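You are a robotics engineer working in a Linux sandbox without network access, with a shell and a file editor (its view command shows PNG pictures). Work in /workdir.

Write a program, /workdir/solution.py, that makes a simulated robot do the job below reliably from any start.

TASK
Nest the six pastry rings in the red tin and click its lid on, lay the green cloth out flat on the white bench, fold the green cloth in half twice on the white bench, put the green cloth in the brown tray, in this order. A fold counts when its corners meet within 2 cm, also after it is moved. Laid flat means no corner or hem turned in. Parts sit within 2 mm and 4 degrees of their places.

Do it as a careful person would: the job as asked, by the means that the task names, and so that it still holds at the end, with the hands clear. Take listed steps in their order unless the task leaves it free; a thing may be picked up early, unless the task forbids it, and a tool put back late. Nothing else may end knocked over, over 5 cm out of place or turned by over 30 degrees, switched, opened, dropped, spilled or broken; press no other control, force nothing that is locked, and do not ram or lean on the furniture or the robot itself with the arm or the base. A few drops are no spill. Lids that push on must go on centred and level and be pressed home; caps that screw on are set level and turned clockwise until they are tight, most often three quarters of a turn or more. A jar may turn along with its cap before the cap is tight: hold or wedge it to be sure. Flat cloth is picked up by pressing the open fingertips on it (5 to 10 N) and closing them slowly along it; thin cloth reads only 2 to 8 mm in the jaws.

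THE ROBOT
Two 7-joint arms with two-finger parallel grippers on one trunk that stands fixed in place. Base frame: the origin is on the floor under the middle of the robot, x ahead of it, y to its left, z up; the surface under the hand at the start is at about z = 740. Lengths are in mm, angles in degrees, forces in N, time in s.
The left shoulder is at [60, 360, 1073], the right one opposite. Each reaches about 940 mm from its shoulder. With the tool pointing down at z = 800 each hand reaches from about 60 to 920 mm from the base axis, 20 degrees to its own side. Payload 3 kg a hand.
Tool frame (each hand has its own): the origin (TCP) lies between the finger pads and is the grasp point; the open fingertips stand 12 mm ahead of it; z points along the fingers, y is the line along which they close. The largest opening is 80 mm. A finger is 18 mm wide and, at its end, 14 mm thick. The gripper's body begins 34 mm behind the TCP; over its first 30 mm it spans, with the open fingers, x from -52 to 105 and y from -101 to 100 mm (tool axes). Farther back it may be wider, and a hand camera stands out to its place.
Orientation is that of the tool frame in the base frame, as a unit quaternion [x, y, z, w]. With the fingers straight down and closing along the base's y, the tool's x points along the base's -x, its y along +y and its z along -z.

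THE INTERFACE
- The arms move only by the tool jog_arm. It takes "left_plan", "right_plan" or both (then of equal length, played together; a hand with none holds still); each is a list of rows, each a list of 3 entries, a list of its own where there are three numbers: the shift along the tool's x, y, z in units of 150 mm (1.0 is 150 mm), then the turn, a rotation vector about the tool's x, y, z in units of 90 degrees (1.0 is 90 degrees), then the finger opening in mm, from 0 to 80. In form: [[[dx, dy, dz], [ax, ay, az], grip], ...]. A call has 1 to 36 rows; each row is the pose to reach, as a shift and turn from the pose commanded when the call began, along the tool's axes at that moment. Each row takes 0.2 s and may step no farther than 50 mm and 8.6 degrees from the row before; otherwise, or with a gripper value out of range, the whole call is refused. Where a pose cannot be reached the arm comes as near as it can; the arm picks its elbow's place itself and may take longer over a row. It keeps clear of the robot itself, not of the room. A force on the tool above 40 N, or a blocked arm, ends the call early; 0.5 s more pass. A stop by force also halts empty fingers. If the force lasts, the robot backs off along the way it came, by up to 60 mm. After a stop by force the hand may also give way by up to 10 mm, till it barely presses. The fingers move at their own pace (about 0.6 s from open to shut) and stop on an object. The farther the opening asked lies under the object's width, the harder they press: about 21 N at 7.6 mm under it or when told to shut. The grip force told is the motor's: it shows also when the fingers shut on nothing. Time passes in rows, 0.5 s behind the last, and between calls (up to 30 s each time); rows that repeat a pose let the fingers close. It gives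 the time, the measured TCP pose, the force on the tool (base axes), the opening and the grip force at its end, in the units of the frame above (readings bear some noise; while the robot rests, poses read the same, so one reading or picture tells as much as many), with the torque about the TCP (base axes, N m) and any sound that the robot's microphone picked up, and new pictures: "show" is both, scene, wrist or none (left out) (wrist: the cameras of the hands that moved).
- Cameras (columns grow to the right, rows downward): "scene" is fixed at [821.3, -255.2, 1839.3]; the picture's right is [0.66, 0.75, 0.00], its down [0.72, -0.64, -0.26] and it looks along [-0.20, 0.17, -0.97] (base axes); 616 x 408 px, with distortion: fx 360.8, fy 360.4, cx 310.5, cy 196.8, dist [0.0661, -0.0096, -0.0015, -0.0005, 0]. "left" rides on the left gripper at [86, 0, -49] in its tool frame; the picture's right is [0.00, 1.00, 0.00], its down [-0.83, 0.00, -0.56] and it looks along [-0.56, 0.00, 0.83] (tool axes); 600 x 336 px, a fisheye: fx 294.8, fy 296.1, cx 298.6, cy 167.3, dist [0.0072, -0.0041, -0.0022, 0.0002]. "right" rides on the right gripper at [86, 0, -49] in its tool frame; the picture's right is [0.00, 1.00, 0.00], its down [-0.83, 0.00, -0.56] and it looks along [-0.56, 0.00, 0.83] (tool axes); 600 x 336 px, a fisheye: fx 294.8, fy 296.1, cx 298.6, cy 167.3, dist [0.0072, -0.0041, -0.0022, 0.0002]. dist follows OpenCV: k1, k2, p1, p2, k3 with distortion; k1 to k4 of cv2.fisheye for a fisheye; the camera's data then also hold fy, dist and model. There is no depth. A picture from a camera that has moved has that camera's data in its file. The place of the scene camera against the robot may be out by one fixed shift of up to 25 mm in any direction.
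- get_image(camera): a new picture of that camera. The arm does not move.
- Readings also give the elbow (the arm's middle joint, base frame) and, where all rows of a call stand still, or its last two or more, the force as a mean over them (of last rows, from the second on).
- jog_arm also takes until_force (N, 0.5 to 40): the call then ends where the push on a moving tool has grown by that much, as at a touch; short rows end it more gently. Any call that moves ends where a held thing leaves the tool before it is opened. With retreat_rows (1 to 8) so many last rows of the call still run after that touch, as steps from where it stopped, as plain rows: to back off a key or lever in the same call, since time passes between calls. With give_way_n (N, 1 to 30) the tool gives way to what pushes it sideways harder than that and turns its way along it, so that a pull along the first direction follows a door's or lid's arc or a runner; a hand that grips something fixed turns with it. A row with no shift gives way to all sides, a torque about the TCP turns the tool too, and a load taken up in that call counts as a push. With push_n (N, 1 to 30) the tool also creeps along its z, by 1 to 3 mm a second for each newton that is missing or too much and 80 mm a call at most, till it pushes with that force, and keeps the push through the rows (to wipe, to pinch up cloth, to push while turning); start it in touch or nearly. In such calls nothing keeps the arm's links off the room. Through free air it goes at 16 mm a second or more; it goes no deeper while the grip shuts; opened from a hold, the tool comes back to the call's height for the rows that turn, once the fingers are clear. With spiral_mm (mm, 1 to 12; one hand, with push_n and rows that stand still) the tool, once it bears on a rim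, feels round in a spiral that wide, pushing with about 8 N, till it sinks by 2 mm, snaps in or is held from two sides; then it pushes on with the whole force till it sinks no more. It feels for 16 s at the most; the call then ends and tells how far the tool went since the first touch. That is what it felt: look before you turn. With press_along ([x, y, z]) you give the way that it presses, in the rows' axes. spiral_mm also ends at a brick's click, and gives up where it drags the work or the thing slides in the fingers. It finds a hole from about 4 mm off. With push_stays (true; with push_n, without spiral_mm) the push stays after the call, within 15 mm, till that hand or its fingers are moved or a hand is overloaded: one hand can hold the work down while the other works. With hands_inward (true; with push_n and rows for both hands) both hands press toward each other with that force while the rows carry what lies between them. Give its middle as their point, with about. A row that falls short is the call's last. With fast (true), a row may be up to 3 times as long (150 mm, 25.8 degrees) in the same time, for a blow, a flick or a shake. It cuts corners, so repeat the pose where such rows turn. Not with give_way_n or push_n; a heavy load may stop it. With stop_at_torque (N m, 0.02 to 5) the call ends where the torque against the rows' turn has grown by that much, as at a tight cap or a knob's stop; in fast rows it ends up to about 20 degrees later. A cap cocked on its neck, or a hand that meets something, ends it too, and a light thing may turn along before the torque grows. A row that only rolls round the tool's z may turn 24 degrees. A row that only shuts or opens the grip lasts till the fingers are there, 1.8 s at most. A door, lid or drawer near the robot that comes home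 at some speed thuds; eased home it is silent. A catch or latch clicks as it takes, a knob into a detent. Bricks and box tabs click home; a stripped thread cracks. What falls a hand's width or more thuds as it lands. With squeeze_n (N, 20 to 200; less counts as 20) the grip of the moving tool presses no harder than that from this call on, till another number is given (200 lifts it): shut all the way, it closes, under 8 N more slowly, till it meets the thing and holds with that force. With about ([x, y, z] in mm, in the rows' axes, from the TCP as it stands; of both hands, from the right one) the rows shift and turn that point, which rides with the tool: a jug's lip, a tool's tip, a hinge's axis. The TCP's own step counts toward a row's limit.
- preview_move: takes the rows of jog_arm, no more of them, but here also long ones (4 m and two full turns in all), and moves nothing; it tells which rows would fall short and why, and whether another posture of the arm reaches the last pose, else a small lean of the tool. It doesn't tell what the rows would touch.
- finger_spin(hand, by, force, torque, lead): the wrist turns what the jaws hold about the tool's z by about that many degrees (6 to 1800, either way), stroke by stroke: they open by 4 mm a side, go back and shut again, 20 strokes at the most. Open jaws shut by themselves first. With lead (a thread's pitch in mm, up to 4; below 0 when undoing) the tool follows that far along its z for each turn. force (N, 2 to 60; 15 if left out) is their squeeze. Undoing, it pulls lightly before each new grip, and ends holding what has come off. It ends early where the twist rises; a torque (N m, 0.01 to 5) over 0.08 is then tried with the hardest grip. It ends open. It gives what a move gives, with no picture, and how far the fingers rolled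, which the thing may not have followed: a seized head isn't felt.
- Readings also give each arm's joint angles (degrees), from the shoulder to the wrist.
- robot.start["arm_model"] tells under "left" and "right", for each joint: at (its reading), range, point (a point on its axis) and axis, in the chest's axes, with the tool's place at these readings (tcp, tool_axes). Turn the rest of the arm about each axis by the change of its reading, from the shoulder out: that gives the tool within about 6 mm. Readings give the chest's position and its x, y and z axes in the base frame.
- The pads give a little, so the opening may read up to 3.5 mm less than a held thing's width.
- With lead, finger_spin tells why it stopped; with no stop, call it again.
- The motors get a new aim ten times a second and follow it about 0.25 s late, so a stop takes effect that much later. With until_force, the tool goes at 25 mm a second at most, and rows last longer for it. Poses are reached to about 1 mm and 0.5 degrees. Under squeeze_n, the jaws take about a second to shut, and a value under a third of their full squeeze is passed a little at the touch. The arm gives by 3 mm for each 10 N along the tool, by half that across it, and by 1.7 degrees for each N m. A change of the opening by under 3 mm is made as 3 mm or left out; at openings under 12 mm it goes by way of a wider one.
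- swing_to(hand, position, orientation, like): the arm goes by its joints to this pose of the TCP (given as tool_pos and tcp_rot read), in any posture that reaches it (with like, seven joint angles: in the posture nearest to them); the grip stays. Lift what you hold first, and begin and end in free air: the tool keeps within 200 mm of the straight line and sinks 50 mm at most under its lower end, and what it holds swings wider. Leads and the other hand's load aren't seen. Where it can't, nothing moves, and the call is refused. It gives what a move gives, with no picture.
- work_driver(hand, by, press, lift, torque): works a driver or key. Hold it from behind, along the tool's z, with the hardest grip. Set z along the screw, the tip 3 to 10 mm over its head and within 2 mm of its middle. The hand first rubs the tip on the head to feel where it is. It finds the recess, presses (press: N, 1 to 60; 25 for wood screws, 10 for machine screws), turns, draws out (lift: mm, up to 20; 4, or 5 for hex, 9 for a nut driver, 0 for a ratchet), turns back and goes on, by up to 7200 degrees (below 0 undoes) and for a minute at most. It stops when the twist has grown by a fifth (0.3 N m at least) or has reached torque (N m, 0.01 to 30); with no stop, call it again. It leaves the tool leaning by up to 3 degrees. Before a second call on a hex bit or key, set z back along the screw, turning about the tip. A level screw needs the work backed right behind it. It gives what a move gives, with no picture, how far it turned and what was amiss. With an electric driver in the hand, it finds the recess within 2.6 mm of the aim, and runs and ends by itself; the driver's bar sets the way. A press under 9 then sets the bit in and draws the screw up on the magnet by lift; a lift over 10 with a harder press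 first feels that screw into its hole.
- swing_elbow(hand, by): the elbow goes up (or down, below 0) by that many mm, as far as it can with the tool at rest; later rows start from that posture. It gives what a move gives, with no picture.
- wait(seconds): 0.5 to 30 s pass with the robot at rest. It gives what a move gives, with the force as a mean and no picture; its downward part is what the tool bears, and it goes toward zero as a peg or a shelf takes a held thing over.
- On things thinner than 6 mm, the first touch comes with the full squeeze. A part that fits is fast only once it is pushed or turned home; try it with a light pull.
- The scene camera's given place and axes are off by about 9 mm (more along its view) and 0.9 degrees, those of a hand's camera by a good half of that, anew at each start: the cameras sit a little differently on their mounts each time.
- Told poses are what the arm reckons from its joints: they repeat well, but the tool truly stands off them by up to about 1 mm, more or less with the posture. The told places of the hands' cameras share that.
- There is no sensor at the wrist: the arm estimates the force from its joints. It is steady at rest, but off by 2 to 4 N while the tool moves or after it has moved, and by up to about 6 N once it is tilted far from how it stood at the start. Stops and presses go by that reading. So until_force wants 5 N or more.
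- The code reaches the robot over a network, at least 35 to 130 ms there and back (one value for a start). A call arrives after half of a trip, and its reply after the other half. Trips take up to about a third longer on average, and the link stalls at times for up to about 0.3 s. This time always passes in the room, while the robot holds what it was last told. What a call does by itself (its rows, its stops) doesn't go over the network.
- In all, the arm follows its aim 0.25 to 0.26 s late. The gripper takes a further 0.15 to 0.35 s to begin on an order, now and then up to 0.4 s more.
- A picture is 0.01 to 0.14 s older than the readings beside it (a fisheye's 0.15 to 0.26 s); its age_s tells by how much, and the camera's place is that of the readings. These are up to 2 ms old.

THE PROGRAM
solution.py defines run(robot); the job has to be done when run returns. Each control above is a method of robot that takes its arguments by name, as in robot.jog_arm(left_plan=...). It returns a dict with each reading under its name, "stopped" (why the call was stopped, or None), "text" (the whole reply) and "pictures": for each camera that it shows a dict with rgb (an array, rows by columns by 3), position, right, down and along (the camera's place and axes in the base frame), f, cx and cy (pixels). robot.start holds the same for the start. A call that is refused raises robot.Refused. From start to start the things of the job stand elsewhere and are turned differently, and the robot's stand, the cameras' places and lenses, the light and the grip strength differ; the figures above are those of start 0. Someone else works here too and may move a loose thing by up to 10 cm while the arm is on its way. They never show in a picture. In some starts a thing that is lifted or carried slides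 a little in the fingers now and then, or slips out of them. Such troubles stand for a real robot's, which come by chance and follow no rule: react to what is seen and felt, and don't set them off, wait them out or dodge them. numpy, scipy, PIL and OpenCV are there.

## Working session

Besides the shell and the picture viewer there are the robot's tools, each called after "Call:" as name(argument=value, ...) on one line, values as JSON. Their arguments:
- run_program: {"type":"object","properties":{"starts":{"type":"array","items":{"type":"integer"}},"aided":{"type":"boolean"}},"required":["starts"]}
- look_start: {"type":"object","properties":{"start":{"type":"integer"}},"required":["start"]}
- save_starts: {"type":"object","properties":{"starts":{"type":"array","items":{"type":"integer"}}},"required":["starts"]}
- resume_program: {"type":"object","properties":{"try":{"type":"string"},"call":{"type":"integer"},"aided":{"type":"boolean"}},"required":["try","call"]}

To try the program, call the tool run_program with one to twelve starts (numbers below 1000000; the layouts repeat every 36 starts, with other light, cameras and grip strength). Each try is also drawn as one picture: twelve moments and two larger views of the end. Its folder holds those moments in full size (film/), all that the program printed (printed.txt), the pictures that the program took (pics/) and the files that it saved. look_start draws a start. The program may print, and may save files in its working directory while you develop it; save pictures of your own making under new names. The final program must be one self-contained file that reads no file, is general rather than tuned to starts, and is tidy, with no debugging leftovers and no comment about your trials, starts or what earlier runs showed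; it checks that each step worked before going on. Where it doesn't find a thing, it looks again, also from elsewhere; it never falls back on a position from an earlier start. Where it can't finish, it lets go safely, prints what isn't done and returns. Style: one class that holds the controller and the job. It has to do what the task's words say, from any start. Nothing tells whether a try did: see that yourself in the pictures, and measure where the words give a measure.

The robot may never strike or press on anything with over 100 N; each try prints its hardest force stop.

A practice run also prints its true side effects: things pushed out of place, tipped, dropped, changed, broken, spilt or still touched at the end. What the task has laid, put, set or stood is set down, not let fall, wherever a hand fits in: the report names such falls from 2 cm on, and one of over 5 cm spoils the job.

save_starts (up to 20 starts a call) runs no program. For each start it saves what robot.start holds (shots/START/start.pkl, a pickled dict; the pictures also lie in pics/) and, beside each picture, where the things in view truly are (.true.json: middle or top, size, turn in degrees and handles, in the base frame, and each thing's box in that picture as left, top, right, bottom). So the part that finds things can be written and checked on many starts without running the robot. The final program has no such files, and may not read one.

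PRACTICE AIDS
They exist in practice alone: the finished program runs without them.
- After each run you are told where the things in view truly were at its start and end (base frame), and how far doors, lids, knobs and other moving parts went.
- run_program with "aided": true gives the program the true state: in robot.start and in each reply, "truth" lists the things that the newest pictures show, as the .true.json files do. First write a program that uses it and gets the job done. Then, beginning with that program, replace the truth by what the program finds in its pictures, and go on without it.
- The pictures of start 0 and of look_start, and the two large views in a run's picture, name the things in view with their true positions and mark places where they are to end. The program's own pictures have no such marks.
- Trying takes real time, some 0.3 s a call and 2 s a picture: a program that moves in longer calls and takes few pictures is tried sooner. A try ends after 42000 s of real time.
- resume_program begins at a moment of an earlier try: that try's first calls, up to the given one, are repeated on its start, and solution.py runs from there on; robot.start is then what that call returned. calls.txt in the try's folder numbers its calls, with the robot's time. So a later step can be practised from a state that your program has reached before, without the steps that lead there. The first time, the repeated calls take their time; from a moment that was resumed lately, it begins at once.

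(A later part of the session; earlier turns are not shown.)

```bash
cd /workdir && cat src/60_cloth.py
```

```text
    # ------------------------------------------------------------ seeing the cloth

    def cloth_outline(self, shots):
        """The cloth's outline in some pictures, and the points at which their view cuts it off."""
        mask, seen = colour_map(shots, "cloth")
        mask[:, int(to_cells([0, self.left_edge - 15])[0]):] = 0
        points = border(mask)
        if points is None:
            return None, []
        clear = cv2.erode(seen.astype(np.uint8), disc(9)).astype(np.float32)
        return points, points[sample(clear, to_cells(points)) < 0.5]

    def see_cloth(self, height=450.0):
        """The whole outline of the cloth as it lies, with the hands off it."""
        spots = [self.cloth] + [self.work + [dx, dy] for dy in (0, -350, 300) for dx in (-100, 150)]
        for xy in spots:
            shots = []
            for _ in range(4):
                hand = RIGHT if xy[1] < 130 else LEFT
                self.park(OTHER[hand])
                self.grip[hand] = 80.0
                shots.append(self.look_from(hand, self.view_pose(hand, xy, height)))
                points, cut = self.cloth_outline(shots)
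                if points is None:
                    break
                self.cloth = points.mean(axis=0)
                if not len(cut) or len(shots) == 4:
                    return points
                xy = (self.cloth + nearest(cut, cut.mean(axis=0))) / 2
        raise Failed("the cloth is not found")

    def is_free(self, xy):
        """Whether fingers can press here: on the bench, clear of the tin and of the tray's rim."""
        return (xy[0] > self.near_edge + 10 and abs(depth_in(self.tray.corners, xy)) > 28
                and np.linalg.norm(xy - self.places["tin"][:2]) > 90)

    # ------------------------------------------------------------ handling the cloth

    def lean(self, hand, pose):
        """This pose, leaning no more than the arm's reach calls for."""
        pivot = across(direction(self.bearing(hand, pose)))
        poses = [turned(pose, pivot, -angle) for angle in (0, 8, 16, 24, 32, 40, -10, -20)]
        return max((pose for pose in poses if pose is poses[0] or underside(pose) > BENCH_Z + 14),
                   key=lambda pose: min(self.slack(hand, pose), 18))

    def pinch_pose(self, hand, xy, yaw):
        """A pose within reach that has both fingertips on the bench, either side of a line along the yaw."""
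        middle = self.bearing(hand, xy) - SIDE[hand] * 45
        yaw = middle + wrap(yaw - middle)
        return max((pose_at(xy, PRESS_Z, yaw, tilt) for tilt in (0, 8, -8, 16, -15, 24)),
                   key=lambda pose: min(self.slack(hand, pose), self.slack(hand, raised(pose, 840)), 10))

    def corner_pose(self, hand, corner):
        return self.pinch_pose(hand, corner.tip + CORNER_DEPTH * corner.inward, heading(corner.inward))

    def pair_poses(self, pair):
        poses = {}
        for hand in HANDS:
            xy = np.array(pair[:2]) + SIDE[hand] * pair.span / 2 * direction(pair.line)
            pose = pose_at(xy, pair.z, pair.line - 90 - SIDE[hand] * pair.toe, -pair.splay * (hand == RIGHT))
            poses[hand] = turned(pose, direction(pair.line), pair.pitch)
        return poses

    def as_held(self, like):
        """A pair like this one, but placed where the hands are."""
        left, right = self.pose(LEFT)[:3], self.pose(RIGHT)[:3]
        return Pair(*(left + right) / 2, heading(left - right), np.linalg.norm((left - right)[:2]), *like[5:])

    def pinch(self, poses, opening=46.0, force=7, layers=1):
        """From above these poses, presses the open fingertips on the cloth and closes them along it."""
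        def descend(height, **options):
            return self.move({hand: [raised(pose, PRESS_Z + height)] for hand, pose in poses.items()}, **options)

        self.grip.update({hand: opening for hand in poses})
        if not descend(34, speed=150, dwell=2):
            raise Failed("the hands did not get to the cloth")
        if descend(8 + 2 * layers, until_force=8):
            descend(-4, speed=10, until_force=5)
        self.fingers(poses, *[opening] * 4, *np.linspace(opening, 0, round(opening / 13) + 1)[1:], 0, push_n=force)
        if min(self.gap(hand) for hand in poses) < LEAST_GAP[layers]:
            self.fingers(poses, *np.linspace(0, opening, 5)[1:], opening, push_n=5)
            self.lift_hands(poses)
            raise Failed("a pinch missed the cloth")

    def pinch_with(self, hand, pose, clear=830.0):
        self.grip[hand] = 46.0
        self.travel(hand, raised(pose, clear), z=clear)
        self.pinch({hand: pose})

    def pinch_with_both(self, poses, points, opening=46.0, **options):
        """Pinches with both hands the cloth that was seen with this outline, if it still lies so."""
        apart = 70 * unit((poses[LEFT] - poses[RIGHT])[:2])
        for hand in sorted(HANDS, key=lambda hand: SIDE[hand] * self.pose(hand)[1]):
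            self.grip[hand] = opening
            self.travel(hand, self.lean(hand, raised(shifted(poses[hand], SIDE[hand] * apart), 880)))
        self.move({hand: [raised(pose, 840)] for hand, pose in poses.items()}, dwell=2)
        if any(has_moved(self.shoot(hand), points) for hand in HANDS):
            raise Failed("the cloth has been moved")
        self.pinch(poses, opening, **options)

    def lift_hands(self, hands, by=70.0):
        self.move({hand: [self.lean(hand, shifted(self.pose(hand), by * UP))] for hand in hands}, speed=120)

    def check_hold(self, hands, arrived=True):
        if min(self.gap(hand) for hand in hands) < LEAST_GAP[1]:
            raise Failed("the cloth slipped")
        if not arrived:
            raise Failed("the hands were held up")

    def carry_cloth(self, *pairs, stops=False, **options):
        """Takes both hands, with the cloth, through some pairs of poses."""
        stations = [self.as_held(pairs[0])]
        for pair in pairs:
            count = 1 + int(abs(pair.line - stations[-1].line) / 12)
            stations += [Pair(*row) for row in np.linspace(stations[-1], pair, count + 1)[1:]]
        poses = [self.pair_poses(station) for station in stations[1:]]
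        arrived = self.move({hand: [self.lean(hand, pose[hand]) for pose in poses] for hand in HANDS}, **options)
        self.check_hold(HANDS, arrived or stops)

    def stretch(self, pair, slack=25.0):
        """Goes to a pair's place and pulls the cloth taut, up to its span; gives the span then."""
        self.carry_cloth(pair._replace(span=min(self.as_held(pair).span, pair.span) - slack), dwell=2)
        self.carry_cloth(pair, speed=60, until_force=6, stops=True)
        return self.as_held(pair).span

    def lay(self, end, way, hang, run_up=95.0, floor=BENCH_Z):
        """Lays down what hangs this far from both hands, which go forward (1) or back (-1) to the end."""
        def before(distance, height, pitch=0.0):
            x, y = np.array(end[:2]) - way * distance * direction(end.line - 90)
            return end._replace(x=x, y=y, z=floor + height, pitch=pitch)

        self.carry_cloth(before(hang + run_up, hang + 45), speed=180, dwell=4)
        self.carry_cloth(before(hang + run_up, hang + run_up / 4), before(hang - 55, hang - 42),
                         before(30, 45, end.pitch), before(0, TIP + 10, end.pitch), speed=120, dwell=1)
        self.cloth = np.array(before(hang / 2, 0)[:2])

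    def smooth_corners(self):
        """Lets go of two corners with the fingertips on them, and strokes them outward."""
        poses = {hand: shifted(self.pinch_pose(hand, self.pose(hand)[:2], self.pose(hand)[3]), UP) for hand in HANDS}
        self.move({hand: [shifted(pose, 6 * UP), pose] for hand, pose in poses.items()}, speed=20)
        self.fingers(HANDS, 16, 32, 48, 48)
        self.move({hand: [shifted(pose, -14 * direction(pose[3]))] for hand, pose in poses.items()}, speed=30)
        self.lift_hands(HANDS)

    def sweep_off(self, end, way, by):
        """Lets go of a held edge; the trailing fingers lay it over as the hands go on."""
        self.fingers(HANDS, 14, 26, 26)
        onward = np.r_[way * by * direction(end.line - 90), 4.0]
        self.move({hand: [shifted(self.pose(hand), onward)] for hand in HANDS}, speed=60)
        self.lift_hands(HANDS)
        aside = 50 * direction(end.line)
        self.move({hand: [self.lean(hand, shifted(self.pose(hand), SIDE[hand] * aside))] for hand in HANDS})

    def put_down(self):
        """Lowers whatever cloth the hands hold onto the work place, and frees them."""
        hands = [hand for hand in HANDS if self.grip[hand] < 5 and self.gap(hand) > LEAST_GAP[1]]
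        empty = [hand for hand in HANDS if hand not in hands]
        if empty:
            self.fingers(empty, 40)
        if len(hands) == 1:
            self.park(empty[0])
        if hands:
            poses = {hand: self.pose(hand) for hand in hands}
            shift = self.work - np.mean([pose[:2] for pose in poses.values()], axis=0)
            top = max(900, *(pose[2] for pose in poses.values()))
            self.move({hand: [self.lean(hand, pose_at(pose[:2] + by, z, pose[3]))
                              for by, z in ((0, top), (shift, top), (shift, 790))] for hand, pose in poses.items()})
            self.fingers(hands, 40, 40)
            self.cloth = self.work
        low = [hand for hand in HANDS if self.pose(hand)[2] < SAFE_Z]
        if low:
            self.lift_hands(low, 90)

    # ------------------------------------------------------------ spreading the cloth

    def trail(self, hand, length):
        """Hangs the cloth from a hand and lays its lower end out on the bench; gives where that should be."""
        side, middle = SIDE[hand], np.array([min(self.work[0], 580), np.clip(self.work[1], -35, 35)])

        def at(offset, height):
            return self.lean(hand, pose_at(middle + [0, side * offset], BENCH_Z + height, -side * 80))

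        here = self.pose(hand)
        self.check_hold([hand], self.go(hand, self.lean(hand, raised(here, max(here[2], 860))),
                                        at(-150, length + 20), dwell=4))
        self.check_hold([hand], self.go(hand, at(20, length - 130), at(0.93 * length - 150, 0.31 * length)))
        return middle - [0, side * 70]

    def take_tail(self, hand):
        """The other hand trails the cloth; this one pinches its free end, which is a corner."""
        length, away = DIAGONAL, np.array([0.0, SIDE[hand]])
        for _ in range(3):
            self.park(hand)
            expected = self.trail(OTHER[hand], length)
            self.grip[hand] = 80.0
            points = self.cloth_outline([self.look_from(hand, self.view_pose(hand, expected, 330))])[0]
            short = 300 if points is None else expected @ away - (points @ away).max()
            if short < 150:
                break
            length -= 0.7 * short
        else:
            raise Failed("the end of the cloth is not found")
        tip = points[np.argmax(points @ away)]
        ends = [corner for corner in find_corners(points) if (tip - corner.tip) @ away < 25
                and corner.inward @ away < -0.3] or [SimpleNamespace(tip=tip, inward=-away, flaw=0)]
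        self.pinch_with(hand, self.corner_pose(hand, min(ends, key=lambda corner: corner.flaw - corner.tip @ away / 2)))

    def take_anywhere(self, points, attempt):
        """Pinches the cloth at what looks most like a corner, later elsewhere; gives the hand."""
        middle = points.mean(axis=0)
        corners = sorted(find_corners(points), key=lambda corner: 4 * corner.flaw - np.linalg.norm(corner.tip - middle))
        spots = [(corner.tip + CORNER_DEPTH * corner.inward, heading(corner.inward)) for corner in corners[:3]]
        spots += [(xy, 0.0) for xy in (middle, *(points[::40] + middle) / 2) if depth_in(points, xy) > 20]
        options = []
        for xy, yaw in spots:
            hand = RIGHT if xy[1] < 40 else LEFT
            pose = max((self.pinch_pose(hand, xy, yaw + turn) for turn in (0, 180)),
                       key=lambda pose: min(self.slack(hand, pose), 40))
            if self.is_free(xy) and self.slack(hand, pose) > 5:
                options.append((hand, pose))
        if not options:
            raise Failed("the cloth is out of reach")
        hand, pose = options[attempt % len(options)]
        self.park(OTHER[hand])
        self.pinch_with(hand, pose, clear=860)
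        return hand

    def lay_by_diagonal(self, hand):
        """From any hold, finds two opposite corners and lays the cloth down folded between them."""
        end = Pair(self.work[0] - 150, self.work[1], 0.0, 90.0, DIAGONAL)
        for turn in range(4):
            hand = OTHER[hand]
            self.take_tail(hand)
            if turn:
                span = self.stretch(end._replace(x=self.work[0] + 100, z=BENCH_Z + 350))
                if span > DIAGONAL - 55:
                    self.lay(end._replace(span=span - 10), -1, 295)
                    return self.smooth_corners()
            pose = self.pose(OTHER[hand])
            beside = self.pose(hand)[:2] - [0, SIDE[hand] * 300]
            self.go(OTHER[hand], self.lean(OTHER[hand], pose_at(beside, self.pose(hand)[2] + 90, pose[3])))
            self.fingers([OTHER[hand]], 20, 40, 40)
            self.lift_hands([OTHER[hand]])
        raise Failed("the cloth is tangled")

    def choose_edge(self, points):
        """The long edge with the cleanest corners that no other layer lies across, or None."""
        edges = [edge for edge in long_edges(points) if edge.clean.flaw < 14 and all(
            self.is_free(pose[:2]) and self.slack(hand, pose) > 3
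            for hand, pose in ((hand, self.corner_pose(hand, edge.corners[hand])) for hand in HANDS))]
        open_edges = [edge for edge in edges if edge.overhang < 30 or edge.seam is None]
        if open_edges and area(points) > 0.6 * LENGTH * BREADTH:
            return min(open_edges, key=lambda edge: edge.flaw)
        edges = sorted((edge for edge in edges if edge.seam is not None), key=lambda edge: edge.flaw)[:2]
        if not edges or area(points) < 0.4 * LENGTH * BREADTH:
            return None
        spot = np.mean([edge.seam + 30 * edge.along for edge in edges], axis=0)
        hand = RIGHT if spot[1] < 60 else LEFT
        self.park(OTHER[hand])
        shots = [self.look_from(hand, self.view_pose(hand, spot, 170, yaw)) for yaw in (0, -SIDE[hand] * 165)]
        for edge in edges:
            edge.contrast = sum(seam_contrast(shot, edge.seam, edge.along) for shot in shots)
        edge = max(edges, key=lambda edge: edge.contrast)
        return edge if len(edges) > 1 or edge.contrast > 0.08 or edge.overhang < 70 else None

    def lay_by_edge(self, edge, points):
        """Hangs the cloth from the corners of a long edge and lays it out, the same side up."""
        self.pinch_with_both({hand: self.corner_pose(hand, edge.corners[hand]) for hand in HANDS}, points)
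        self.lift_hands(HANDS, 90)
        inset, hang = CORNER_DEPTH / np.sqrt(2), BREADTH - 42
        end = Pair(self.work[0] + edge.way * (BREADTH / 2 - inset), self.work[1], 0.0, 90.0, LENGTH, 90 + 45 * edge.way)
        span = self.stretch(end._replace(x=self.work[0] - edge.way * 100, z=BENCH_Z + hang + 60))
        self.lay(end._replace(span=span - 6), edge.way, hang)
        self.smooth_corners()

    def spread(self):
        """Works on the cloth until it lies flat; gives its outline."""
        in_a_row = misses = 0
        for _ in range(20):
            points = self.see_cloth()
            if lies_flat(points) and abs(fit_rectangle(points).axis) > 65:
                return points
            try:
                edge = self.choose_edge(points) if in_a_row < 5 else None
                in_a_row = 0 if edge is None else in_a_row + 1
                if edge is None:
                    self.lay_by_diagonal(self.take_anywhere(points, misses))
                else:
                    self.lay_by_edge(edge, points)
            except Failed:
                misses += 1
                self.put_down()
        raise Failed("the cloth does not come to lie flat")

    # ------------------------------------------------------------ folding and stowing the cloth

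    def across_middle(self, points, sides, splay=0.0):
        """The pair that pinches the middles of a rectangle's long (0) or short (1) sides."""
        corners = np.roll(fit_rectangle(points).corners, -sides, axis=0)
        ends = nearest(points, [corners[:2].mean(axis=0), corners[2:].mean(axis=0)])
        along = unit(corners[:2].sum(axis=0) - corners[2:].sum(axis=0))
        middle = corners.mean(axis=0)
        middle += along * ((ends.mean(axis=0) - middle) @ along)
        line = 70 + wrap(heading(along) - 70, 180)
        return Pair(*middle, PRESS_Z, line, (ends[0] - ends[1]) @ along - 2 * HEM_DEPTH, splay=splay)

    def fold_lengthwise(self, points):
        """Lifts the flat cloth by its long middle line, so that it hangs in half, and lays it down so.

        The strip is laid aslant, for the hands to take it across without meeting each other.
        """
        grasp, hang, line = self.across_middle(points, 1), BREADTH / 2 - 5, 113.0
        self.pinch_with_both(self.pair_poses(grasp), points, opening=44)
        self.carry_cloth(grasp._replace(z=BENCH_Z + hang + 40), speed=120)
        span = self.stretch(grasp._replace(z=BENCH_Z + hang + 40, span=LENGTH - 20), slack=0)
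        crease = [self.work[0], np.clip(self.work[1], 30, 70)] + (BREADTH / 4 - 12) * direction(line - 90)
        end = Pair(*crease, 0.0, line, span - 2, pitch=20)
        self.lay(end, 1, hang)
        self.sweep_off(end, 1, 35)

    def fold_crosswise(self, points):
        """Lifts the strip by its short middle line and lays it down with the corners nearest to the robot."""
        grasp, hang = self.across_middle(points, 0, splay=16), LENGTH / 2 - 14
        self.pinch_with_both(self.pair_poses(grasp), points, opening=72, force=12, layers=2)
        self.carry_cloth(grasp._replace(z=BENCH_Z + hang + 40, span=grasp.span + 3), speed=120, dwell=2)
        end = Pair(max(self.near_edge + 260, 680), 110.0, 0.0, 90.0, grasp.span + 3, splay=8, pitch=20)
        self.lay(end, 1, hang)
        self.sweep_off(end, 1, 35)

    def stow(self, points):
        """Takes the folded cloth by its open edge, where the corners meet, and lays it in the tray."""
        stack = fit_rectangle(points)
        along = direction(stack.axis)
        edge = stack.middle - along * (stack.lengths.mean() / 2 - 22)
        grasp = Pair(*edge, PRESS_Z, stack.axis + 90, stack.breadths.mean() - 2 * HEM_DEPTH - 4, splay=8)
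        self.pinch_with_both(self.pair_poses(grasp), points, opening=72, force=12, layers=4)
        hang = LENGTH / 2 - 22
        self.carry_cloth(grasp._replace(z=PRESS_Z + 60), grasp._replace(x=stack.middle[0], z=TRAY_RIM_Z + hang + 30),
                         speed=120)
        end = self.tray.middle + direction(self.tray.axis) * (TRAY[0] / 2 - 12 - 25 - hang)
        end = Pair(*end, 0.0, self.tray.axis + 90, grasp.span, splay=8)
        self.lay(end, -1, hang, run_up=25, floor=TRAY_FLOOR_Z)
        self.sweep_off(end, -1, 28)
```

```bash
cd /workdir && cat dev/dev.py dev/cd.py dev/c4.py build.sh mv.py dev/off.py dev/p1.py; nproc; free -g
```

```text
import pickle, time, traceback
np.set_printoptions(precision=1, suppress=True, linewidth=220)
def log(*a):
    with open('log.txt','a') as f: print(*a,file=f)
def tname(n): return n.replace(' pastry ring','').replace('red tin lid','lid').replace('red tin','tin').replace('green cloth','cloth')
class Dev(Job):
    n=0
    def __init__(s,robot):
        super().__init__(robot); s.T={}; s.see(robot.start); s.t0=time.time()
    def see(s,r):
        for t in r.get('truth') or []: s.T[tname(t['name'])]=t
    def log(s,*a): log(f"[{s.state['clock']:.0f}s p{s.n}]",*a)
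    def jog(s,plans,**o):
        super().jog(plans,**o)
        for l in s.state['text'].split('\n'):
            if not l.startswith(('left_','right_','chest','clock','left joints allow','right joints allow','stops so far')) and 'as much as was asked' not in l: s.log('  !',l[:200])
    def shoot(s,hand):
        real=s.robot.get_image; box={}
        class P:
            def get_image(_,camera):
                box['r']=real(camera=camera); return box['r']
        rob=s.robot; s.robot=P()
        try: shot=super().shoot(hand)
        finally: s.robot=rob
        s.n+=1; s.see(box['r']); shot.n=s.n
        pickle.dump((box['r']['pictures'][hand],box['r'].get('truth'),dict(hand=hand,pose=shot.pose,gap=s.gap(hand),tint=s.tint[hand],mount=s.mount[hand])),open(f'p{s.n:03d}_{hand}.pkl','wb'))
        return shot
    def scene(s):
        r=s.robot.get_image(camera='scene'); s.n+=1; s.see(r)
        pickle.dump((r['pictures']['scene'],r.get('truth'),{}),open(f'p{s.n:03d}_scene.pkl','wb'))
def traced(name,show=lambda s,a,r:''):
    f=getattr(Job,name)
    def g(s,*a,**k):
        try: r=f(s,*a,**k)
        except Failed as e:
            s.log(name,'FAILED',e); raise
        s.log(name,*[x for x in a if isinstance(x,str)],show(s,a,r)); return r
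    setattr(Dev,name,g)
def guarded(s,f):
    try: f()
    except Failed as e: s.log('FAILED',e); print('FAILED',e)
    except Exception: s.log(traceback.format_exc()); print(traceback.format_exc()[-400:])
    s.log('END real',int(time.time()-s.t0))
def own(s):
    c=s.T.get('cloth')
    if not c: return ''
    o=np.array(c['own_corners']); d=np.linalg.norm(o[:,None]-o,axis=2); n=np.sort(d,axis=1)
    return f"own {[[int(round(v)) for v in p] for p in o]} nn {n[:,1].max():.0f} all {d.max():.0f} open {c['lies_open']} top {c['top_z']:.0f}".replace(', ',',')
def mapimg(s,shot,points=None):
    rgb=pickle.load(open(f'p{shot.n:03d}_{shot.hand}.pkl','rb'))[0]['rgb']
    im=map_of(shot,np.ascontiguousarray(rgb[...,::-1]))
    if points is not None:
        for c in find_corners(points): cv2.circle(im,tuple(int(v) for v in to_cells(c.tip)),4,(0,255,255),1)
    for p in (s.T.get('cloth') or {}).get('own_corners',[]): cv2.drawMarker(im,tuple(int(v) for v in to_cells(p)),(0,0,255),cv2.MARKER_CROSS,5,1)
    cv2.imwrite(f'm{shot.n:03d}.jpg',im[:400,130:650][::-1,::-1])
_shoot=Dev.shoot
def shoot(s,hand):
    s.last=_shoot(s,hand); return s.last
Dev.shoot=shoot
def rs(r): return f"mid {r.middle} ax {r.axis:.0f} L {r.lengths} B {r.breadths} rough {r.rough:.0f} blunt {r.blunt:.0f}"
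def see_show(s,a,r):
    r=r[0]
    mapimg(s,s.last,r)
    if r is None: return 'none'
    return f"area {area(r)/1e3:.0f} "+' '.join(f"({c.tip[0]:.0f},{c.tip[1]:.0f} a{c.angle:.0f} b{c.blunt:.0f})" for c in find_corners(r))+'\n      '+rs(fit_rectangle(r))+'\n      '+own(s)
traced('cloth_outline',see_show)
def G(s): return f"gaps {s.gap(LEFT)} {s.gap(RIGHT)}"
def F(s,h): return np.array(s.state[h+'_contact_force'])
_pinch=Job.pinch
def pinch(s,poses,*a,**k):
    _f=s.fingers
    def f(h,*o,**kk):
        _f(h,*o,**kk)
        if o[-1]==0: s.log('pinch',*[f"{x} {s.pose(x)} Fz {F(s,x)[2]:.0f} gap {s.gap(x)}" for x in poses])
    s.fingers=f
    try: _pinch(s,poses,*a,**k)
    finally: del s.fingers
Job.pinch=pinch
traced('stretch',lambda s,a,r:f"{r:.0f} {G(s)} F {F(s,LEFT)} {F(s,RIGHT)}")
traced('trail',lambda s,a,r:f"{a[1]:.0f} gap {s.gap(a[0])}")
traced('lay',lambda s,a,r:f"{G(s)} {s.pose(LEFT)} {s.pose(RIGHT)}")
traced('slide_tin',lambda s,a,r:f"{s.places['tin']}")
traced('find_tray',lambda s,a,r:rs(s.tray)+f" true {s.T.get('brown tray',{}).get('centre')}")
traced('make_room',lambda s,a,r:f"work {s.work} near {s.near_edge:.0f} left {s.left_edge:.0f}")
traced('choose_edge',lambda s,a,r:'none' if r is None else f"{r.corners[LEFT].tip} {r.corners[RIGHT].tip} way {r.way} flaw {r.flaw:.0f} over {r.overhang:.0f}")
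for _n in ('put_down','lay_by_diagonal','lay_by_edge','take_anywhere','fold_lengthwise','fold_crosswise','stow','slide_tray','spread'): traced(_n)
_seam=seam_contrast
def seam_contrast(shot,start,along):
    r=_seam(shot,start,along); log(f'   seam p{shot.n} {start} {heading(along):.0f} {r:.3f}'); return r
MOUNTS={27:([4.58,-3.06,6.69,.52,-.66,.04,.32],[-2.85,-2.75,8.06,-.21,.23,-.01,.33]),11:([.93,1.96,-12.39,-.07,.4,-.62,.09],[4.05,3.38,.16,-.43,.86,.04,.12])}
def resumed(robot,st=None,mount=None):
    s=Dev(robot); s.scene()
    s.mount={h:np.array(m,float) for h,m in zip(HANDS,mount or MOUNTS[st])}
    for h in HANDS: s.grip[h]=80. if s.gap(h)>12 else 0.
    b=s.T['white bench']['top']; s.near_edge=b[0]-340; s.left_edge=b[1]+610
    t=s.T.get('tin') or s.T['lid']; s.places={'tin':np.r_[t['centre'][:2],BENCH_Z]}; s.places['lid']=s.places['tin']; s.nested=[*RINGS,'lid']
    c=np.array(s.T['brown tray']['centre'][:2]); s.tray_home=np.array([b[0]-140,b[1]-400])
    s.tray=SimpleNamespace(middle=c,axis=0.,corners=c+np.array([[-160,-125],[160,-125],[160,125],[-160,125.]]))
    s.work=np.array([max(s.near_edge+190,600),max(b[1]+70,-40)],float); s.cloth=np.array(s.T['cloth']['centre'][:2])
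    return s
_carry=Job.carry_cloth
def carry_cloth(s,*a,**k):
    _carry(s,*a,**k)
    if getattr(s,'verbose',0): s.scene(); s.log('  carry',np.array(a[-1][:5]),G(s),own(s))
Job.carry_cloth=carry_cloth
def exp(s):
    s.verbose=1
    p=s.see_cloth(); s.log('flat',lies_flat(p))
    s.fold_lengthwise(p)
    p=s.see_cloth(380)
    s.fold_crosswise(p)
    p=s.see_cloth(380); r=fit_rectangle(p)
    s.slide_tray(np.array([max(s.near_edge+168,520),r.corners[:,1].min()-50-125]))
    p=s.see_cloth(380)
    s.stow(p)
    s.see_cloth(380)
    s.slide_tray(s.tray_home); s.scene(); s.log(own(s))
def run(robot):
    s=resumed(robot,27); guarded(s,lambda:exp(s))
#!/bin/bash
cd /workdir
if [ -n "$1" ]; then cat src/[1-8]*.py dev/dev.py "$@" > solution.py; else cat src/*.py > solution.py; fi
python3 -m py_compile solution.py && date
import sys,glob,cv2,pickle,numpy as np
from mont import mont
# mv.py RUN cols items : N = picture, mN = map
d=sorted(glob.glob(f'runs/{sys.argv[1]}*'))[-1]; ims=[]
for n in sys.argv[3:]:
    dd=d
    if ':' in n: dd,n=n.split(':'); dd=sorted(glob.glob(f'runs/*{dd}'))[-1]
    if n[0]=='m': im=cv2.imread(f'{dd}/m{int(n[1:]):03d}.jpg')[30:340,20:520]
    else:
        f=glob.glob(f'{dd}/p{int(n):03d}_*.pkl')[0]; im=np.ascontiguousarray(pickle.load(open(f,'rb'))[0]['rgb'][...,::-1])
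        im=cv2.resize(im[10:345,120:560],(407,310)) if 'scene' in f else cv2.resize(im,(500,280),interpolation=cv2.INTER_AREA)
    im=np.ascontiguousarray(im); cv2.putText(im,n,(3,14),0,.5,(0,255,255),1); ims.append(im)
cv2.imwrite('view/a.png',mont(ims,int(sys.argv[2])))
import pickle,glob,sys,os
exec(open('/workdir/src/10_head.py').read())
for _f in sorted(glob.glob('/workdir/src/2*.py')): exec(open(_f).read())
sys.path.insert(0,'/workdir')
from mont import mont
np.set_printoptions(precision=2, suppress=True, linewidth=200)
def tname(n): return n.replace(' pastry ring','').replace('red tin lid','lid').replace('red tin','tin').replace('green cloth','cloth')
def load(d,n,mount=None):
    f=glob.glob(f'/workdir/runs/{d}/p{int(n):03d}_*.pkl')[0]
    p,t,m=pickle.load(open(f,'rb'))
    s=make_shot(p,m['hand'],m['pose'],m['gap'],m['tint'],m['mount'] if mount is None else mount)
    s.rgb=p['rgb']; s.T={tname(x['name']):x for x in t or []}; s.meta=m
    return s
def big(s,k=3): return cv2.resize(cv2.cvtColor(s.rgb,cv2.COLOR_RGB2BGR),None,fx=k,fy=k,interpolation=cv2.INTER_CUBIC)
def dots(im,px,c,k=3,r=2):
    for p in np.reshape(px,(-1,2)): cv2.circle(im,tuple(int(round(v)) for v in (p+.5)*k-.5),r,c,-1)
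def prev(s,pairs):
    return s.robot.preview_move(**{h+'_plan':s.rows(h,[p[h] for p in pairs]) for h in HANDS})
def pr(mid,z,line,span,far=0,near=0):
    P=pair(mid,z,line,span)
    f=LEFT if line<90 else RIGHT
    P[f][4]=far; P[OTHER[f]][4]=near
    return P
def exp(s):
    s.move({h:[pose_at([550,SIDE[h]*300],1000,-SIDE[h]*45)] for h in HANDS})
    for line in (20,30,40,150,140):
        for far,near in ((0,0),(0,-10),(0,-18),(-8,-18)):
          out=[]
          for x in (560,620,680):
            for y in (0,70,140):
              o=''
              for z in (756,840):
                mid=[x,y]; span=143
                t=prev(s,[pr(mid,z,90,350),pr(mid,z,(90+line)/2,260,far,near),pr(mid,z,line,200,far,near),pr(mid,z,line,span,far,near)])['text']
                o+='.' if 'short' not in t else ('C' if 'other arm' in t else 'S' if 'stretched' in t else '?')
              out.append(o)
            out.append('|')
          log(line,far,near,' '.join(out))
def run(robot):
    s=Dev(robot); guarded(s,lambda:exp(s))
2
               total        used        free      shared  buff/cache   available
Mem:               3           0           3           0           0           3
Swap:              0           0           0
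```

```bash
cd /workdir && cat src/40_rings.py
```

```text
    # ------------------------------------------------------------ finding the tin and its rings

    def survey(self, names):
        """Looks over the bench until these things are found; returns the pictures."""
        views = [((420, 280), 380, 0), ((700, 280), 380, 0), ((560, 130), 330, -85),
                 ((560, 420), 330, -85), ((800, 100), 260, 0), ((800, 430), 260, 0),
                 ((330, 100), 260, 0), ((330, 430), 260, 0), ((560, -150), 330, -30)]
        self.park(RIGHT)
        shots, found = [], {name: [] for name in ROUND}
        for xy, height, yaw in views:
            shots.append(self.look_from(LEFT, self.view_pose(LEFT, np.array(xy), height, yaw)))
            for name in {*names, "lid"}:
                found[name] += [fit for fit in detect_round(shots[-1], name)
                                if fit.match > (0.5 if name == "tin" else 0.62)]
            found["tin"] = [fit for fit in found["tin"] if not any(
                np.linalg.norm(fit.foot - lid.foot) < 45 and lid.match > 0.7 for lid in found["lid"])]
            if all(found[name] for name in names) and len(shots) >= 2:
                break
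        for name in names:
            if not found[name]:
                raise Failed(f"the {label(name)} is not found")
            self.places[name] = max(found[name], key=lambda fit: fit.match + sum(
                other.match * other.count for other in found[name]
                if np.linalg.norm(other.foot - fit.foot) < 20)).foot
        return shots

    def calibrate(self, shots):
        """Finds how the hand cameras sit on their mounts, from views of the rings all round."""
        rings = np.array([self.places[name][:2] for name in RINGS])
        middle = (rings.mean(axis=0) + [560, 280]) / 2
        shots.append(self.look_from(LEFT, self.view_pose(LEFT, middle, 270, self.bearing(LEFT, middle) + 80)))
        near = min(rings[1:], key=lambda xy: np.linalg.norm(xy - [560, 280]))
        for twist in (85, -5, -95, -185):
            shots.append(self.look_from(LEFT, pose_at(near, 824, self.bearing(LEFT, near) + twist), z=824))
        shots.append(self.look_from(LEFT, self.view_pose(LEFT, middle, 270, self.bearing(LEFT, middle) - 175)))
        self.park(LEFT)
        near = min(rings, key=lambda xy: np.linalg.norm(xy - [480, -50]))
        for twist, xy, height in ((0, (middle + near) / 2, 330), (0, near, 150), (90, near, 150),
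                                  (-80, near, 190)):
            shots.append(self.look_from(RIGHT, self.view_pose(RIGHT, xy, height, self.bearing(RIGHT, xy) + twist)))
        self.park(RIGHT)
        mounts, self.places = adjust_mounts(shots, self.places, self.mount)
        self.mount.update(mounts)
        green = sum(map_of(shot, colour_mask(shot, "cloth") * shot.visible, BENCH_Z + 25) for shot in shots[:2])
        green = cv2.morphologyEx((green > 0.5).astype(np.uint8), cv2.MORPH_OPEN, disc(9))
        self.pile = to_bench(np.argwhere(green[::6, ::6])[:, ::-1] * 6)
        self.near_edge = bench_edge(shots[:2], rings.mean(axis=0), direction(180))[0]
        self.left_edge = bench_edge(shots[:2], rings.mean(axis=0), direction(90))[1]

    def locate(self, shot, name):
        """Updates a thing's place from a close picture; gives how far off it was, or None."""
        known = self.places[name]
        fit = fit_round(shot, name, known)
        if fit.match < 0.6 or np.linalg.norm(fit.foot - known) > 6:
            rival = {"tin": "lid", "lid": "tin"}.get(name)
            fits = [fit for fit in [fit] + detect_round(shot, name)
                    if fit.match >= 0.6 and np.linalg.norm(fit.foot - known) < 130
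                    and (rival is None or np.linalg.norm(fit.foot - self.places[rival]) > 40)]
            if not fits:
                return None
            fit = max(fits, key=lambda fit: fit.match * fit.count)
        self.places[name] = fit.foot - (self.tin_bias * sight(shot, fit.foot) if name == "tin" else 0)
        return float(np.linalg.norm(self.places[name] - known))

    def look_at_tin(self):
        """Two close pictures of the tin from different sides; updates its place."""
        for _ in range(4):
            hand = self.tin_hand()
            self.park(OTHER[hand])
            tin, here = self.places["tin"], self.pose(hand)
            views = [view for tilt in TILTS for twist in range(-180, 91, 15) for view in close_views(
                pose_at(tin, tin[2] + 36, self.bearing(hand, tin) + SIDE[hand] * twist, tilt))
                if self.slack(hand, view) > 5]
            sides = [heading(tin - view[:3] - tool_axes(view) @ CAMERA) for view in views]

            def effort(pair):
                a, b = (views[i] for i in pair)
                return (abs(a[3] - here[3]) / 2 + abs(a[3] - b[3]) + 4 * (a[4] + b[4])
                        + 5 * max(0, 88 - abs(wrap(sides[pair[0]] - sides[pair[1]]))))

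            shots = []
            for index in min(np.ndindex(len(views), len(views)), key=effort):
                near = np.linalg.norm(self.pose(hand)[:2] - tin[:2]) < 130
                shots.append(self.look_from(hand, views[index], z=0 if near else 840))
                off = self.locate(shots[-1], "tin")
                if off is None:
                    self.find_again("tin")
                if off is None or off > 15:
                    break
            else:
                fits = [fit_round(shot, "tin", self.places["tin"]).foot for shot in shots]
                self.places["tin"], bias = cross_bearings(shots, fits)
                self.tin_bias = float(np.clip((self.tin_bias + bias) / 2 if self.tin_bias else bias, -2, 2))
                return shots
        raise Failed("the tin is not where it was seen")

    def notice_moves(self, shot, skip):
        """Notes the other loose things that a picture shows elsewhere; tells whether any is."""
        moved = False
        for name in set(self.places) - {skip, "tin", *self.nested}:
            fits = [fit for fit in detect_round(shot, name) if fit.match > 0.8 and fit.count > 40]
            if fits and 12 < np.linalg.norm(fits[0].foot - self.places[name]) < 130:
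                self.places[name], moved = fits[0].foot, True
        return moved

    # ------------------------------------------------------------ planning grasps

    def obstacles(self, skip):
        """Rows of x, y, radius and top of what stands on the bench."""
        rows = []
        for name, foot in self.places.items():
            if name not in skip and name not in self.nested:
                rows.append([*foot[:2], ROUND[name][1], BENCH_Z + (34 if name == "tin" else 31)])
                if name == "lid":
                    rows.append([*foot[:2], KNOB / 2, BENCH_Z + KNOB_TOP])
        return np.reshape(rows, (-1, 4))

    def clearance(self, pose, opening, skip):
        """The least distance of the hand's parts from the things round about."""
        fingers = [[x, side * (opening / 2 + y), z] for x in (-9, 9) for side in (-1, 1)
                   for y, z in ((0, TIP), (14, TIP), (20, -4), (30, -18))]
        body = [[x, y, -34] for x in (-52, -20, 20, 60, 105) for y in range(-100, 101, 25)]
        points = pose[:3] + np.array(fingers + body) @ tool_axes(pose).T
        things = np.vstack([self.obstacles(skip),
                            np.c_[self.pile, np.tile([-8, BENCH_Z + 40], (len(self.pile), 1))]])
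        level = np.linalg.norm(points[:, None, :2] - things[:, :2], axis=2) - things[:, 2]
        return float(np.maximum(level, 2 * (points[:, None, 2] - things[:, 3])).min(initial=100))

    def best_grasp(self, hand, name, foot, tilt):
        """The cost and pose of the best grasp, with this tilt, of a thing whose foot is there."""
        options = [(np.inf, None)]
        skip = (name, "tin") if foot[2] > BENCH_Z else (name,)
        for twist in range(-180, 91, 15):
            yaw = self.bearing(hand, foot) + SIDE[hand] * twist
            pose = pose_at(foot, foot[2] + hold_height(name), yaw, tilt)
            slack = min(self.slack(hand, pose), self.slack(hand, shifted(pose, 60 * UP)),
                        self.slack(hand, self.close_view(hand, pose)))
            room = self.clearance(pose, width(name) + 12, skip) if slack > 0 else 0
            if room > 2:
                cost = abs(twist) / 30 + tilt / 3 + max(0, 16 - room) + max(0, 25 - slack) / 3
                options.append((cost, pose))
        return min(options, key=lambda option: option[0])

    def close_view(self, hand, grasp):
        """The close view of a grasp's place that is easier to reach."""
        return min(close_views(grasp),
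                   key=lambda pose: abs(np.linalg.norm(pose[:2] - self.shoulder[hand][:2]) - 550))

    def seat(self, name):
        return self.places["tin"] + UP * (LID_SEAT if name == "lid" else TIN_FLOOR)

    def plan_transfer(self, name):
        """The hand and grasp for a thing, and where it goes: onto the tin or, failing that, nearer."""
        for target, hands in ((self.seat(name), [self.tin_hand()]), (self.free_spot(name), HANDS)):
            plans = []
            for hand in hands:
                for tilt in TILTS:
                    pick, place = (self.best_grasp(hand, name, foot, tilt) for foot in (self.places[name], target))
                    plans.append(SimpleNamespace(cost=pick[0] + place[0], hand=hand, pick=pick[1],
                                                 place=place[1], final=target[2] > BENCH_Z))
            plan = min(plans, key=lambda plan: plan.cost)
            if np.isfinite(plan.cost):
                return plan
        raise Failed(f"no hand can grasp the {label(name)}")

    def tin_hand(self):
        """The left hand if it can work at the tin, else the right."""
        able = any(self.best_grasp(LEFT, "lid", self.seat("lid"), tilt)[1] is not None for tilt in TILTS)
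        return LEFT if able else RIGHT

    def free_spot(self, name):
        """A place in easy reach of both hands that is as far from the things as can be."""
        things = np.vstack([self.obstacles((name,))[:, :2], self.pile])
        middle = np.mean([foot[:2] for foot in self.places.values()], axis=0)
        spots = [middle + [dx, dy] for dx in range(-100, 101, 20) for dy in range(-160, 121, 20)]

        def merit(xy):
            reaches = [np.linalg.norm(xy - self.shoulder[hand][:2]) for hand in HANDS]
            return (min(np.linalg.norm(things - xy, axis=1).min(), 120) - abs(reaches[0] - 540) / 5
                    - max(0, reaches[1] - 760) / 3)

        return np.r_[max(spots, key=merit), BENCH_Z]

    # ------------------------------------------------------------ moving the rings and the lid

    def pick_up(self, name):
        """Takes a ring or the lid; gives the plan for it."""
        for _ in range(5):
            plan = self.plan_transfer(name)
            hand, pick = plan.hand, plan.pick
            self.park(OTHER[hand])
            self.grip[hand] = min(width(name) + 12, 80.0)
            shot = self.look_from(hand, self.close_view(hand, pick), z=840)
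            off = self.locate(shot, name)
            if off is None:
                self.find_again(name)
            elif not self.notice_moves(shot, name) and off < 8:
                break
        else:
            raise Failed(f"the {label(name)} is not where it was seen")
        pick[:2] = self.places[name][:2]
        self.go(hand, shifted(pick, 45 * UP), shifted(pick, 22 * UP), speed=150)
        self.grasp(hand, name, pick, self.places[name])
        return plan

    def grasp(self, hand, name, pose, foot):
        """Goes down to a pose and grips the thing whose foot is there."""
        if not self.go(hand, shifted(pose, -self.off_centre[hand] * tool_axes(pose)[:, 1]), until_force=8):
            raise Failed(f"the fingers met something on the way to the {label(name)}")
        self.fingers([hand], 0)
        if abs(self.gap(hand) - width(name) + 0.5) > 3.5:
            raise Failed(f"the grasp of the {label(name)} missed")
        pose = self.pose(hand)
        self.load[hand] = name
        self.hold = (foot - pose[:3]) @ tool_axes(pose)
        self.hold[1] = self.off_centre[hand]

    def carry(self, hand, goal):
        """Carries the held thing to a pose, no higher than the things on the way call for."""
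        name, start = self.load[hand], self.pose(hand)
        route = self.route(hand, start, goal, goal[2])
        track = np.array([a[:2] + (b[:2] - a[:2]) * t for a, b in zip(route, route[1:])
                          for t in np.linspace(0, 1, 25)])
        things = np.vstack([self.obstacles((name,)),
                            np.c_[self.pile, np.tile([0, BENCH_Z + 70], (len(self.pile), 1))]])
        distance = np.linalg.norm(track[:, None] - things[:, :2], axis=2).min(axis=0) - things[:, 2]
        top = things[distance < ROUND[name][1] + 15, 3].max(initial=BENCH_Z + 34)
        z = top + 9 + hold_height(name)
        if start[2] < z - 3:
            self.go(hand, raised(start, z), speed=120, dwell=1)
        if not self.state["stopped"]:
            self.travel(hand, goal, z, speed=170, dwell=3)
        if abs(self.gap(hand) - width(name) + 0.5) > 4 or self.state["stopped"]:
            raise Failed(f"the {label(name)} slipped")

    def held(self, shot, name):
        """The fit of the thing in the fingers."""
        axes = tool_axes(shot.pose)
        foot = shot.pose[:3] + axes @ self.hold
        fit = fit_round(shot, name, foot, reaches=(8, 4, 2))
        if fit.match > 0.75 and np.linalg.norm(fit.foot - foot) < 3:
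            aside = (fit.foot - foot) @ axes[:, 1]
            self.off_centre[shot.hand] = self.hold[1] + 0.7 * aside
            fit.foot += (foot + aside * axes[:, 1] - fit.foot) / 2
            return fit
        return max((fit_round(shot, name, foot - UP * sunk, np.eye(3), hinges=[axes[:, 1]], reaches=(14, 6, 2))
                    for sunk in (0, 6)), key=lambda fit: fit.match)

    def aim(self, hand, place):
        """Brings the held thing over the tin; gives the pose at which it would sit in its seat."""
        name = self.load[hand]
        for _ in range(5):
            place[:2] = self.places["tin"][:2]
            self.carry(hand, self.close_view(hand, place))
            shot = self.shoot(hand)
            fit = self.held(shot, name)
            if fit.match < 0.55 or fit.axis[2] < np.cos(np.radians(4.5)):
                raise Failed(f"the {label(name)} has shifted in the fingers")
            hide_round(shot, name, fit.foot, fit.axis)
            off = self.locate(shot, "tin")
            if off is None:
                raise Failed("the tin is not where it was seen")
            if off < 4:
                return np.r_[self.seat(name) + shot.pose[:3] - fit.foot, shot.pose[3:]]
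        raise Failed(f"the {label(name)} could not be brought over the tin")

    def release(self, hand):
        self.fingers([hand], self.gap(hand) + 11)
        self.load[hand] = None
        self.go(hand, shifted(self.pose(hand), 40 * UP), speed=150)

    def set_down(self, hand, pose):
        """Sets the held thing on the bench."""
        name = self.load[hand]
        self.carry(hand, shifted(pose, 45 * UP))
        self.go(hand, shifted(pose, -6 * UP), until_force=6)
        self.places[name] = np.r_[pose[:2], BENCH_Z]
        self.release(hand)

    def lower_into_seat(self, hand, seated):
        """Lowers the held thing from clear above the rings; tells whether it went all the way."""
        lid = self.load[hand] == "lid"
        above = shifted(seated, (30 if lid else 36) * UP)
        self.go(hand, raised(above, max(above[2], self.pose(hand)[2] - 5)), speed=150)
        self.settle(hand, above)
        if self.go(hand, shifted(seated, (14 if lid else 5) * UP), until_force=6):
            self.settle(hand, shifted(seated, (14 if lid else 5) * UP))
            self.go(hand, shifted(seated, -4 * UP), until_force=6)
        return self.pose(hand)[2] < seated[2] + (7 if lid else 3.5)

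    def bring_to_tin(self, name):
        """Picks a thing up and lowers it into its seat; gives the hand, which still holds it."""
        plan = self.pick_up(name)
        if not plan.final:
            self.set_down(plan.hand, plan.place)
            plan = self.pick_up(name)
        if not (plan.final and self.lower_into_seat(plan.hand, self.aim(plan.hand, plan.place))):
            raise Failed(f"the {label(name)} did not go into its seat")
        return plan.hand

    def offset_in_tin(self, name):
        """How far a ring stands from the middle of the tin, or None if it is not seen there."""
        shots, offsets = self.look_at_tin(), []
        for shot in shots:
            tin = fit_round(shot, "tin", self.places["tin"]).foot + TIN_FLOOR * UP
            fit = max((fit_round(shot, name, tin, reaches=reaches)
                       for reaches in ((3, 2), (8, 3, 2), (30, 8, 3, 2))), key=lambda fit: fit.match)
            if fit.match < 0.45:
                return None
            offsets.append(fit.foot - tin)
        offset, bias = cross_bearings(shots, offsets, self.places["tin"])
        return offset if abs(bias) < 4 else None

    def centre_ring(self, name):
        """Checks that the outermost ring stands in the middle of the tin, and shifts it if not."""
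        for _ in range(4):
            offset = self.offset_in_tin(name)
            if offset is None or np.linalg.norm(offset) < 0.9:
                return
            hand, foot = self.tin_hand(), self.seat(name) + offset
            grasp = min((self.best_grasp(hand, name, foot, tilt) for tilt in TILTS), key=lambda option: option[0])[1]
            self.grip[hand] = min(width(name) + 12, 80.0)
            self.travel(hand, shifted(grasp, 22 * UP), z=0)
            self.grasp(hand, name, grasp, foot)
            pose = self.pose(hand)
            grasp = shifted(pose, (self.seat(name) - pose[:3] - tool_axes(pose) @ self.hold) * [1, 1, 0])
            self.settle(hand, shifted(grasp, 2.5 * UP))
            self.go(hand, shifted(grasp, -3 * UP), until_force=6)
            self.release(hand)

    def nest_ring(self, name):
        if name not in self.nested:
            self.release(self.bring_to_tin(name))
            self.nested.append(name)
        self.centre_ring(name)

    def close_tin(self, name):
        self.snapped = False
        hand = self.bring_to_tin(name)
        for force in (20, 27, 30, 30):
            if not self.snapped:
                self.fingers([hand], *[0] * 8, push_n=force, press_along=(-UP @ tool_axes(self.pose(hand))).tolist())
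        if not self.snapped:
            raise Failed("the lid did not click")
        self.release(hand)
        self.nested.append(name)

    # ------------------------------------------------------------ mishaps with the rings and the lid

    def put_aside(self, hand):
        """Frees a hand: what it holds is set down on a free spot."""
        name = self.load[hand]
        if name is not None and name not in self.nested and self.gap(hand) > width(name) - 5:
            pose = self.pose(hand)
            spot = self.free_spot(name)
            yaw = pose[3] + self.bearing(hand, spot) - self.bearing(hand, pose)
            try:
                self.set_down(hand, pose_at(spot, BENCH_Z + hold_height(name), yaw, *pose[4:]))
            except Failed:
                pass
        if self.load[hand] is not None:
            if name not in self.nested:
                self.places[name] = np.r_[self.pose(hand)[:2], BENCH_Z]
            self.release(hand)

    def find_again(self, name):
        """Finds a thing that was dropped or moved; stands it up if it has fallen on its side."""
        hand = self.tin_hand()
        self.park(OTHER[hand])
        for height, yaw in ((260, 0), (200, -80), (360, 60)):
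            xy = self.places[name][:2]
            shot = self.look_from(hand, self.view_pose(hand, xy, height, self.bearing(hand, xy) + SIDE[hand] * yaw))
            self.notice_moves(shot, name)
            fits = [fit for fit in detect_round(shot, name) if fit.match > 0.65 and (
                name != "tin" or "lid" in self.nested or np.linalg.norm(fit.foot - self.places["lid"]) > 45)]
            lying = detect_lying(shot, name) if name in RINGS else None
            if lying is not None and not (fits and fits[0].match > lying.match):
                return self.stand_up(hand, name, lying)
            if fits:
                self.places[name] = fits[0].foot
                return None
        return self.survey([name])

    def stand_up(self, hand, name, fit):
        """Takes a ring that lies on its side and tips it onto its end."""
        radius, middle = ROUND[name][1], fit.foot + 15 * fit.axis
        yaw = self.bearing(hand, middle) + wrap(heading(fit.axis) - self.bearing(hand, middle), 180)
        self.grip[hand] = min(width(name) + 16, 80.0)
        shot = self.look_from(hand, pose_at(middle, middle[2] + 75, yaw))
        fit = detect_lying(shot, name)
        if fit is None:
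            raise Failed(f"the {label(name)} has rolled away")
        middle = fit.foot + 15 * fit.axis
        self.places[name] = np.r_[middle[:2], BENCH_Z]
        pick = pose_at(middle, max(middle[2], BENCH_Z + 16), yaw + wrap(heading(fit.axis) - yaw, 180), -12)
        self.go(hand, shifted(pick, 60 * UP), shifted(pick, (radius + 16) * UP), speed=150)
        self.grasp(hand, name, pick, middle)
        spot = self.free_spot(name)
        place = pose_at(spot, BENCH_Z + 18 + radius / 2, self.bearing(hand, spot), 47)
        self.carry(hand, shifted(place, 50 * UP))
        self.go(hand, shifted(place, -8 * UP), until_force=6)
        self.places[name] = spot
        self.release(hand)

    def take_stock(self, name):
        """After a mishap with a thing: sees to the rings in the tin, and finds the thing."""
        if name in RINGS and name not in self.nested and self.offset_in_tin(name) is not None:
            self.nested.append(name)
        if name not in self.nested:
            if self.nested:
                self.centre_ring(self.nested[-1])
            self.find_again(name)

    def fill_tin(self):
        self.calibrate(self.survey(list(ROUND)))
        self.look_at_tin()
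        for name in (*RINGS, "lid"):
            for attempt in range(6):
                try:
                    if attempt:
                        self.take_stock(name)
                    (self.close_tin if name == "lid" else self.nest_ring)(name)
                    break
                except Failed:
                    for hand in HANDS:
                        self.put_aside(hand)
                    if attempt == 5:
                        raise
```

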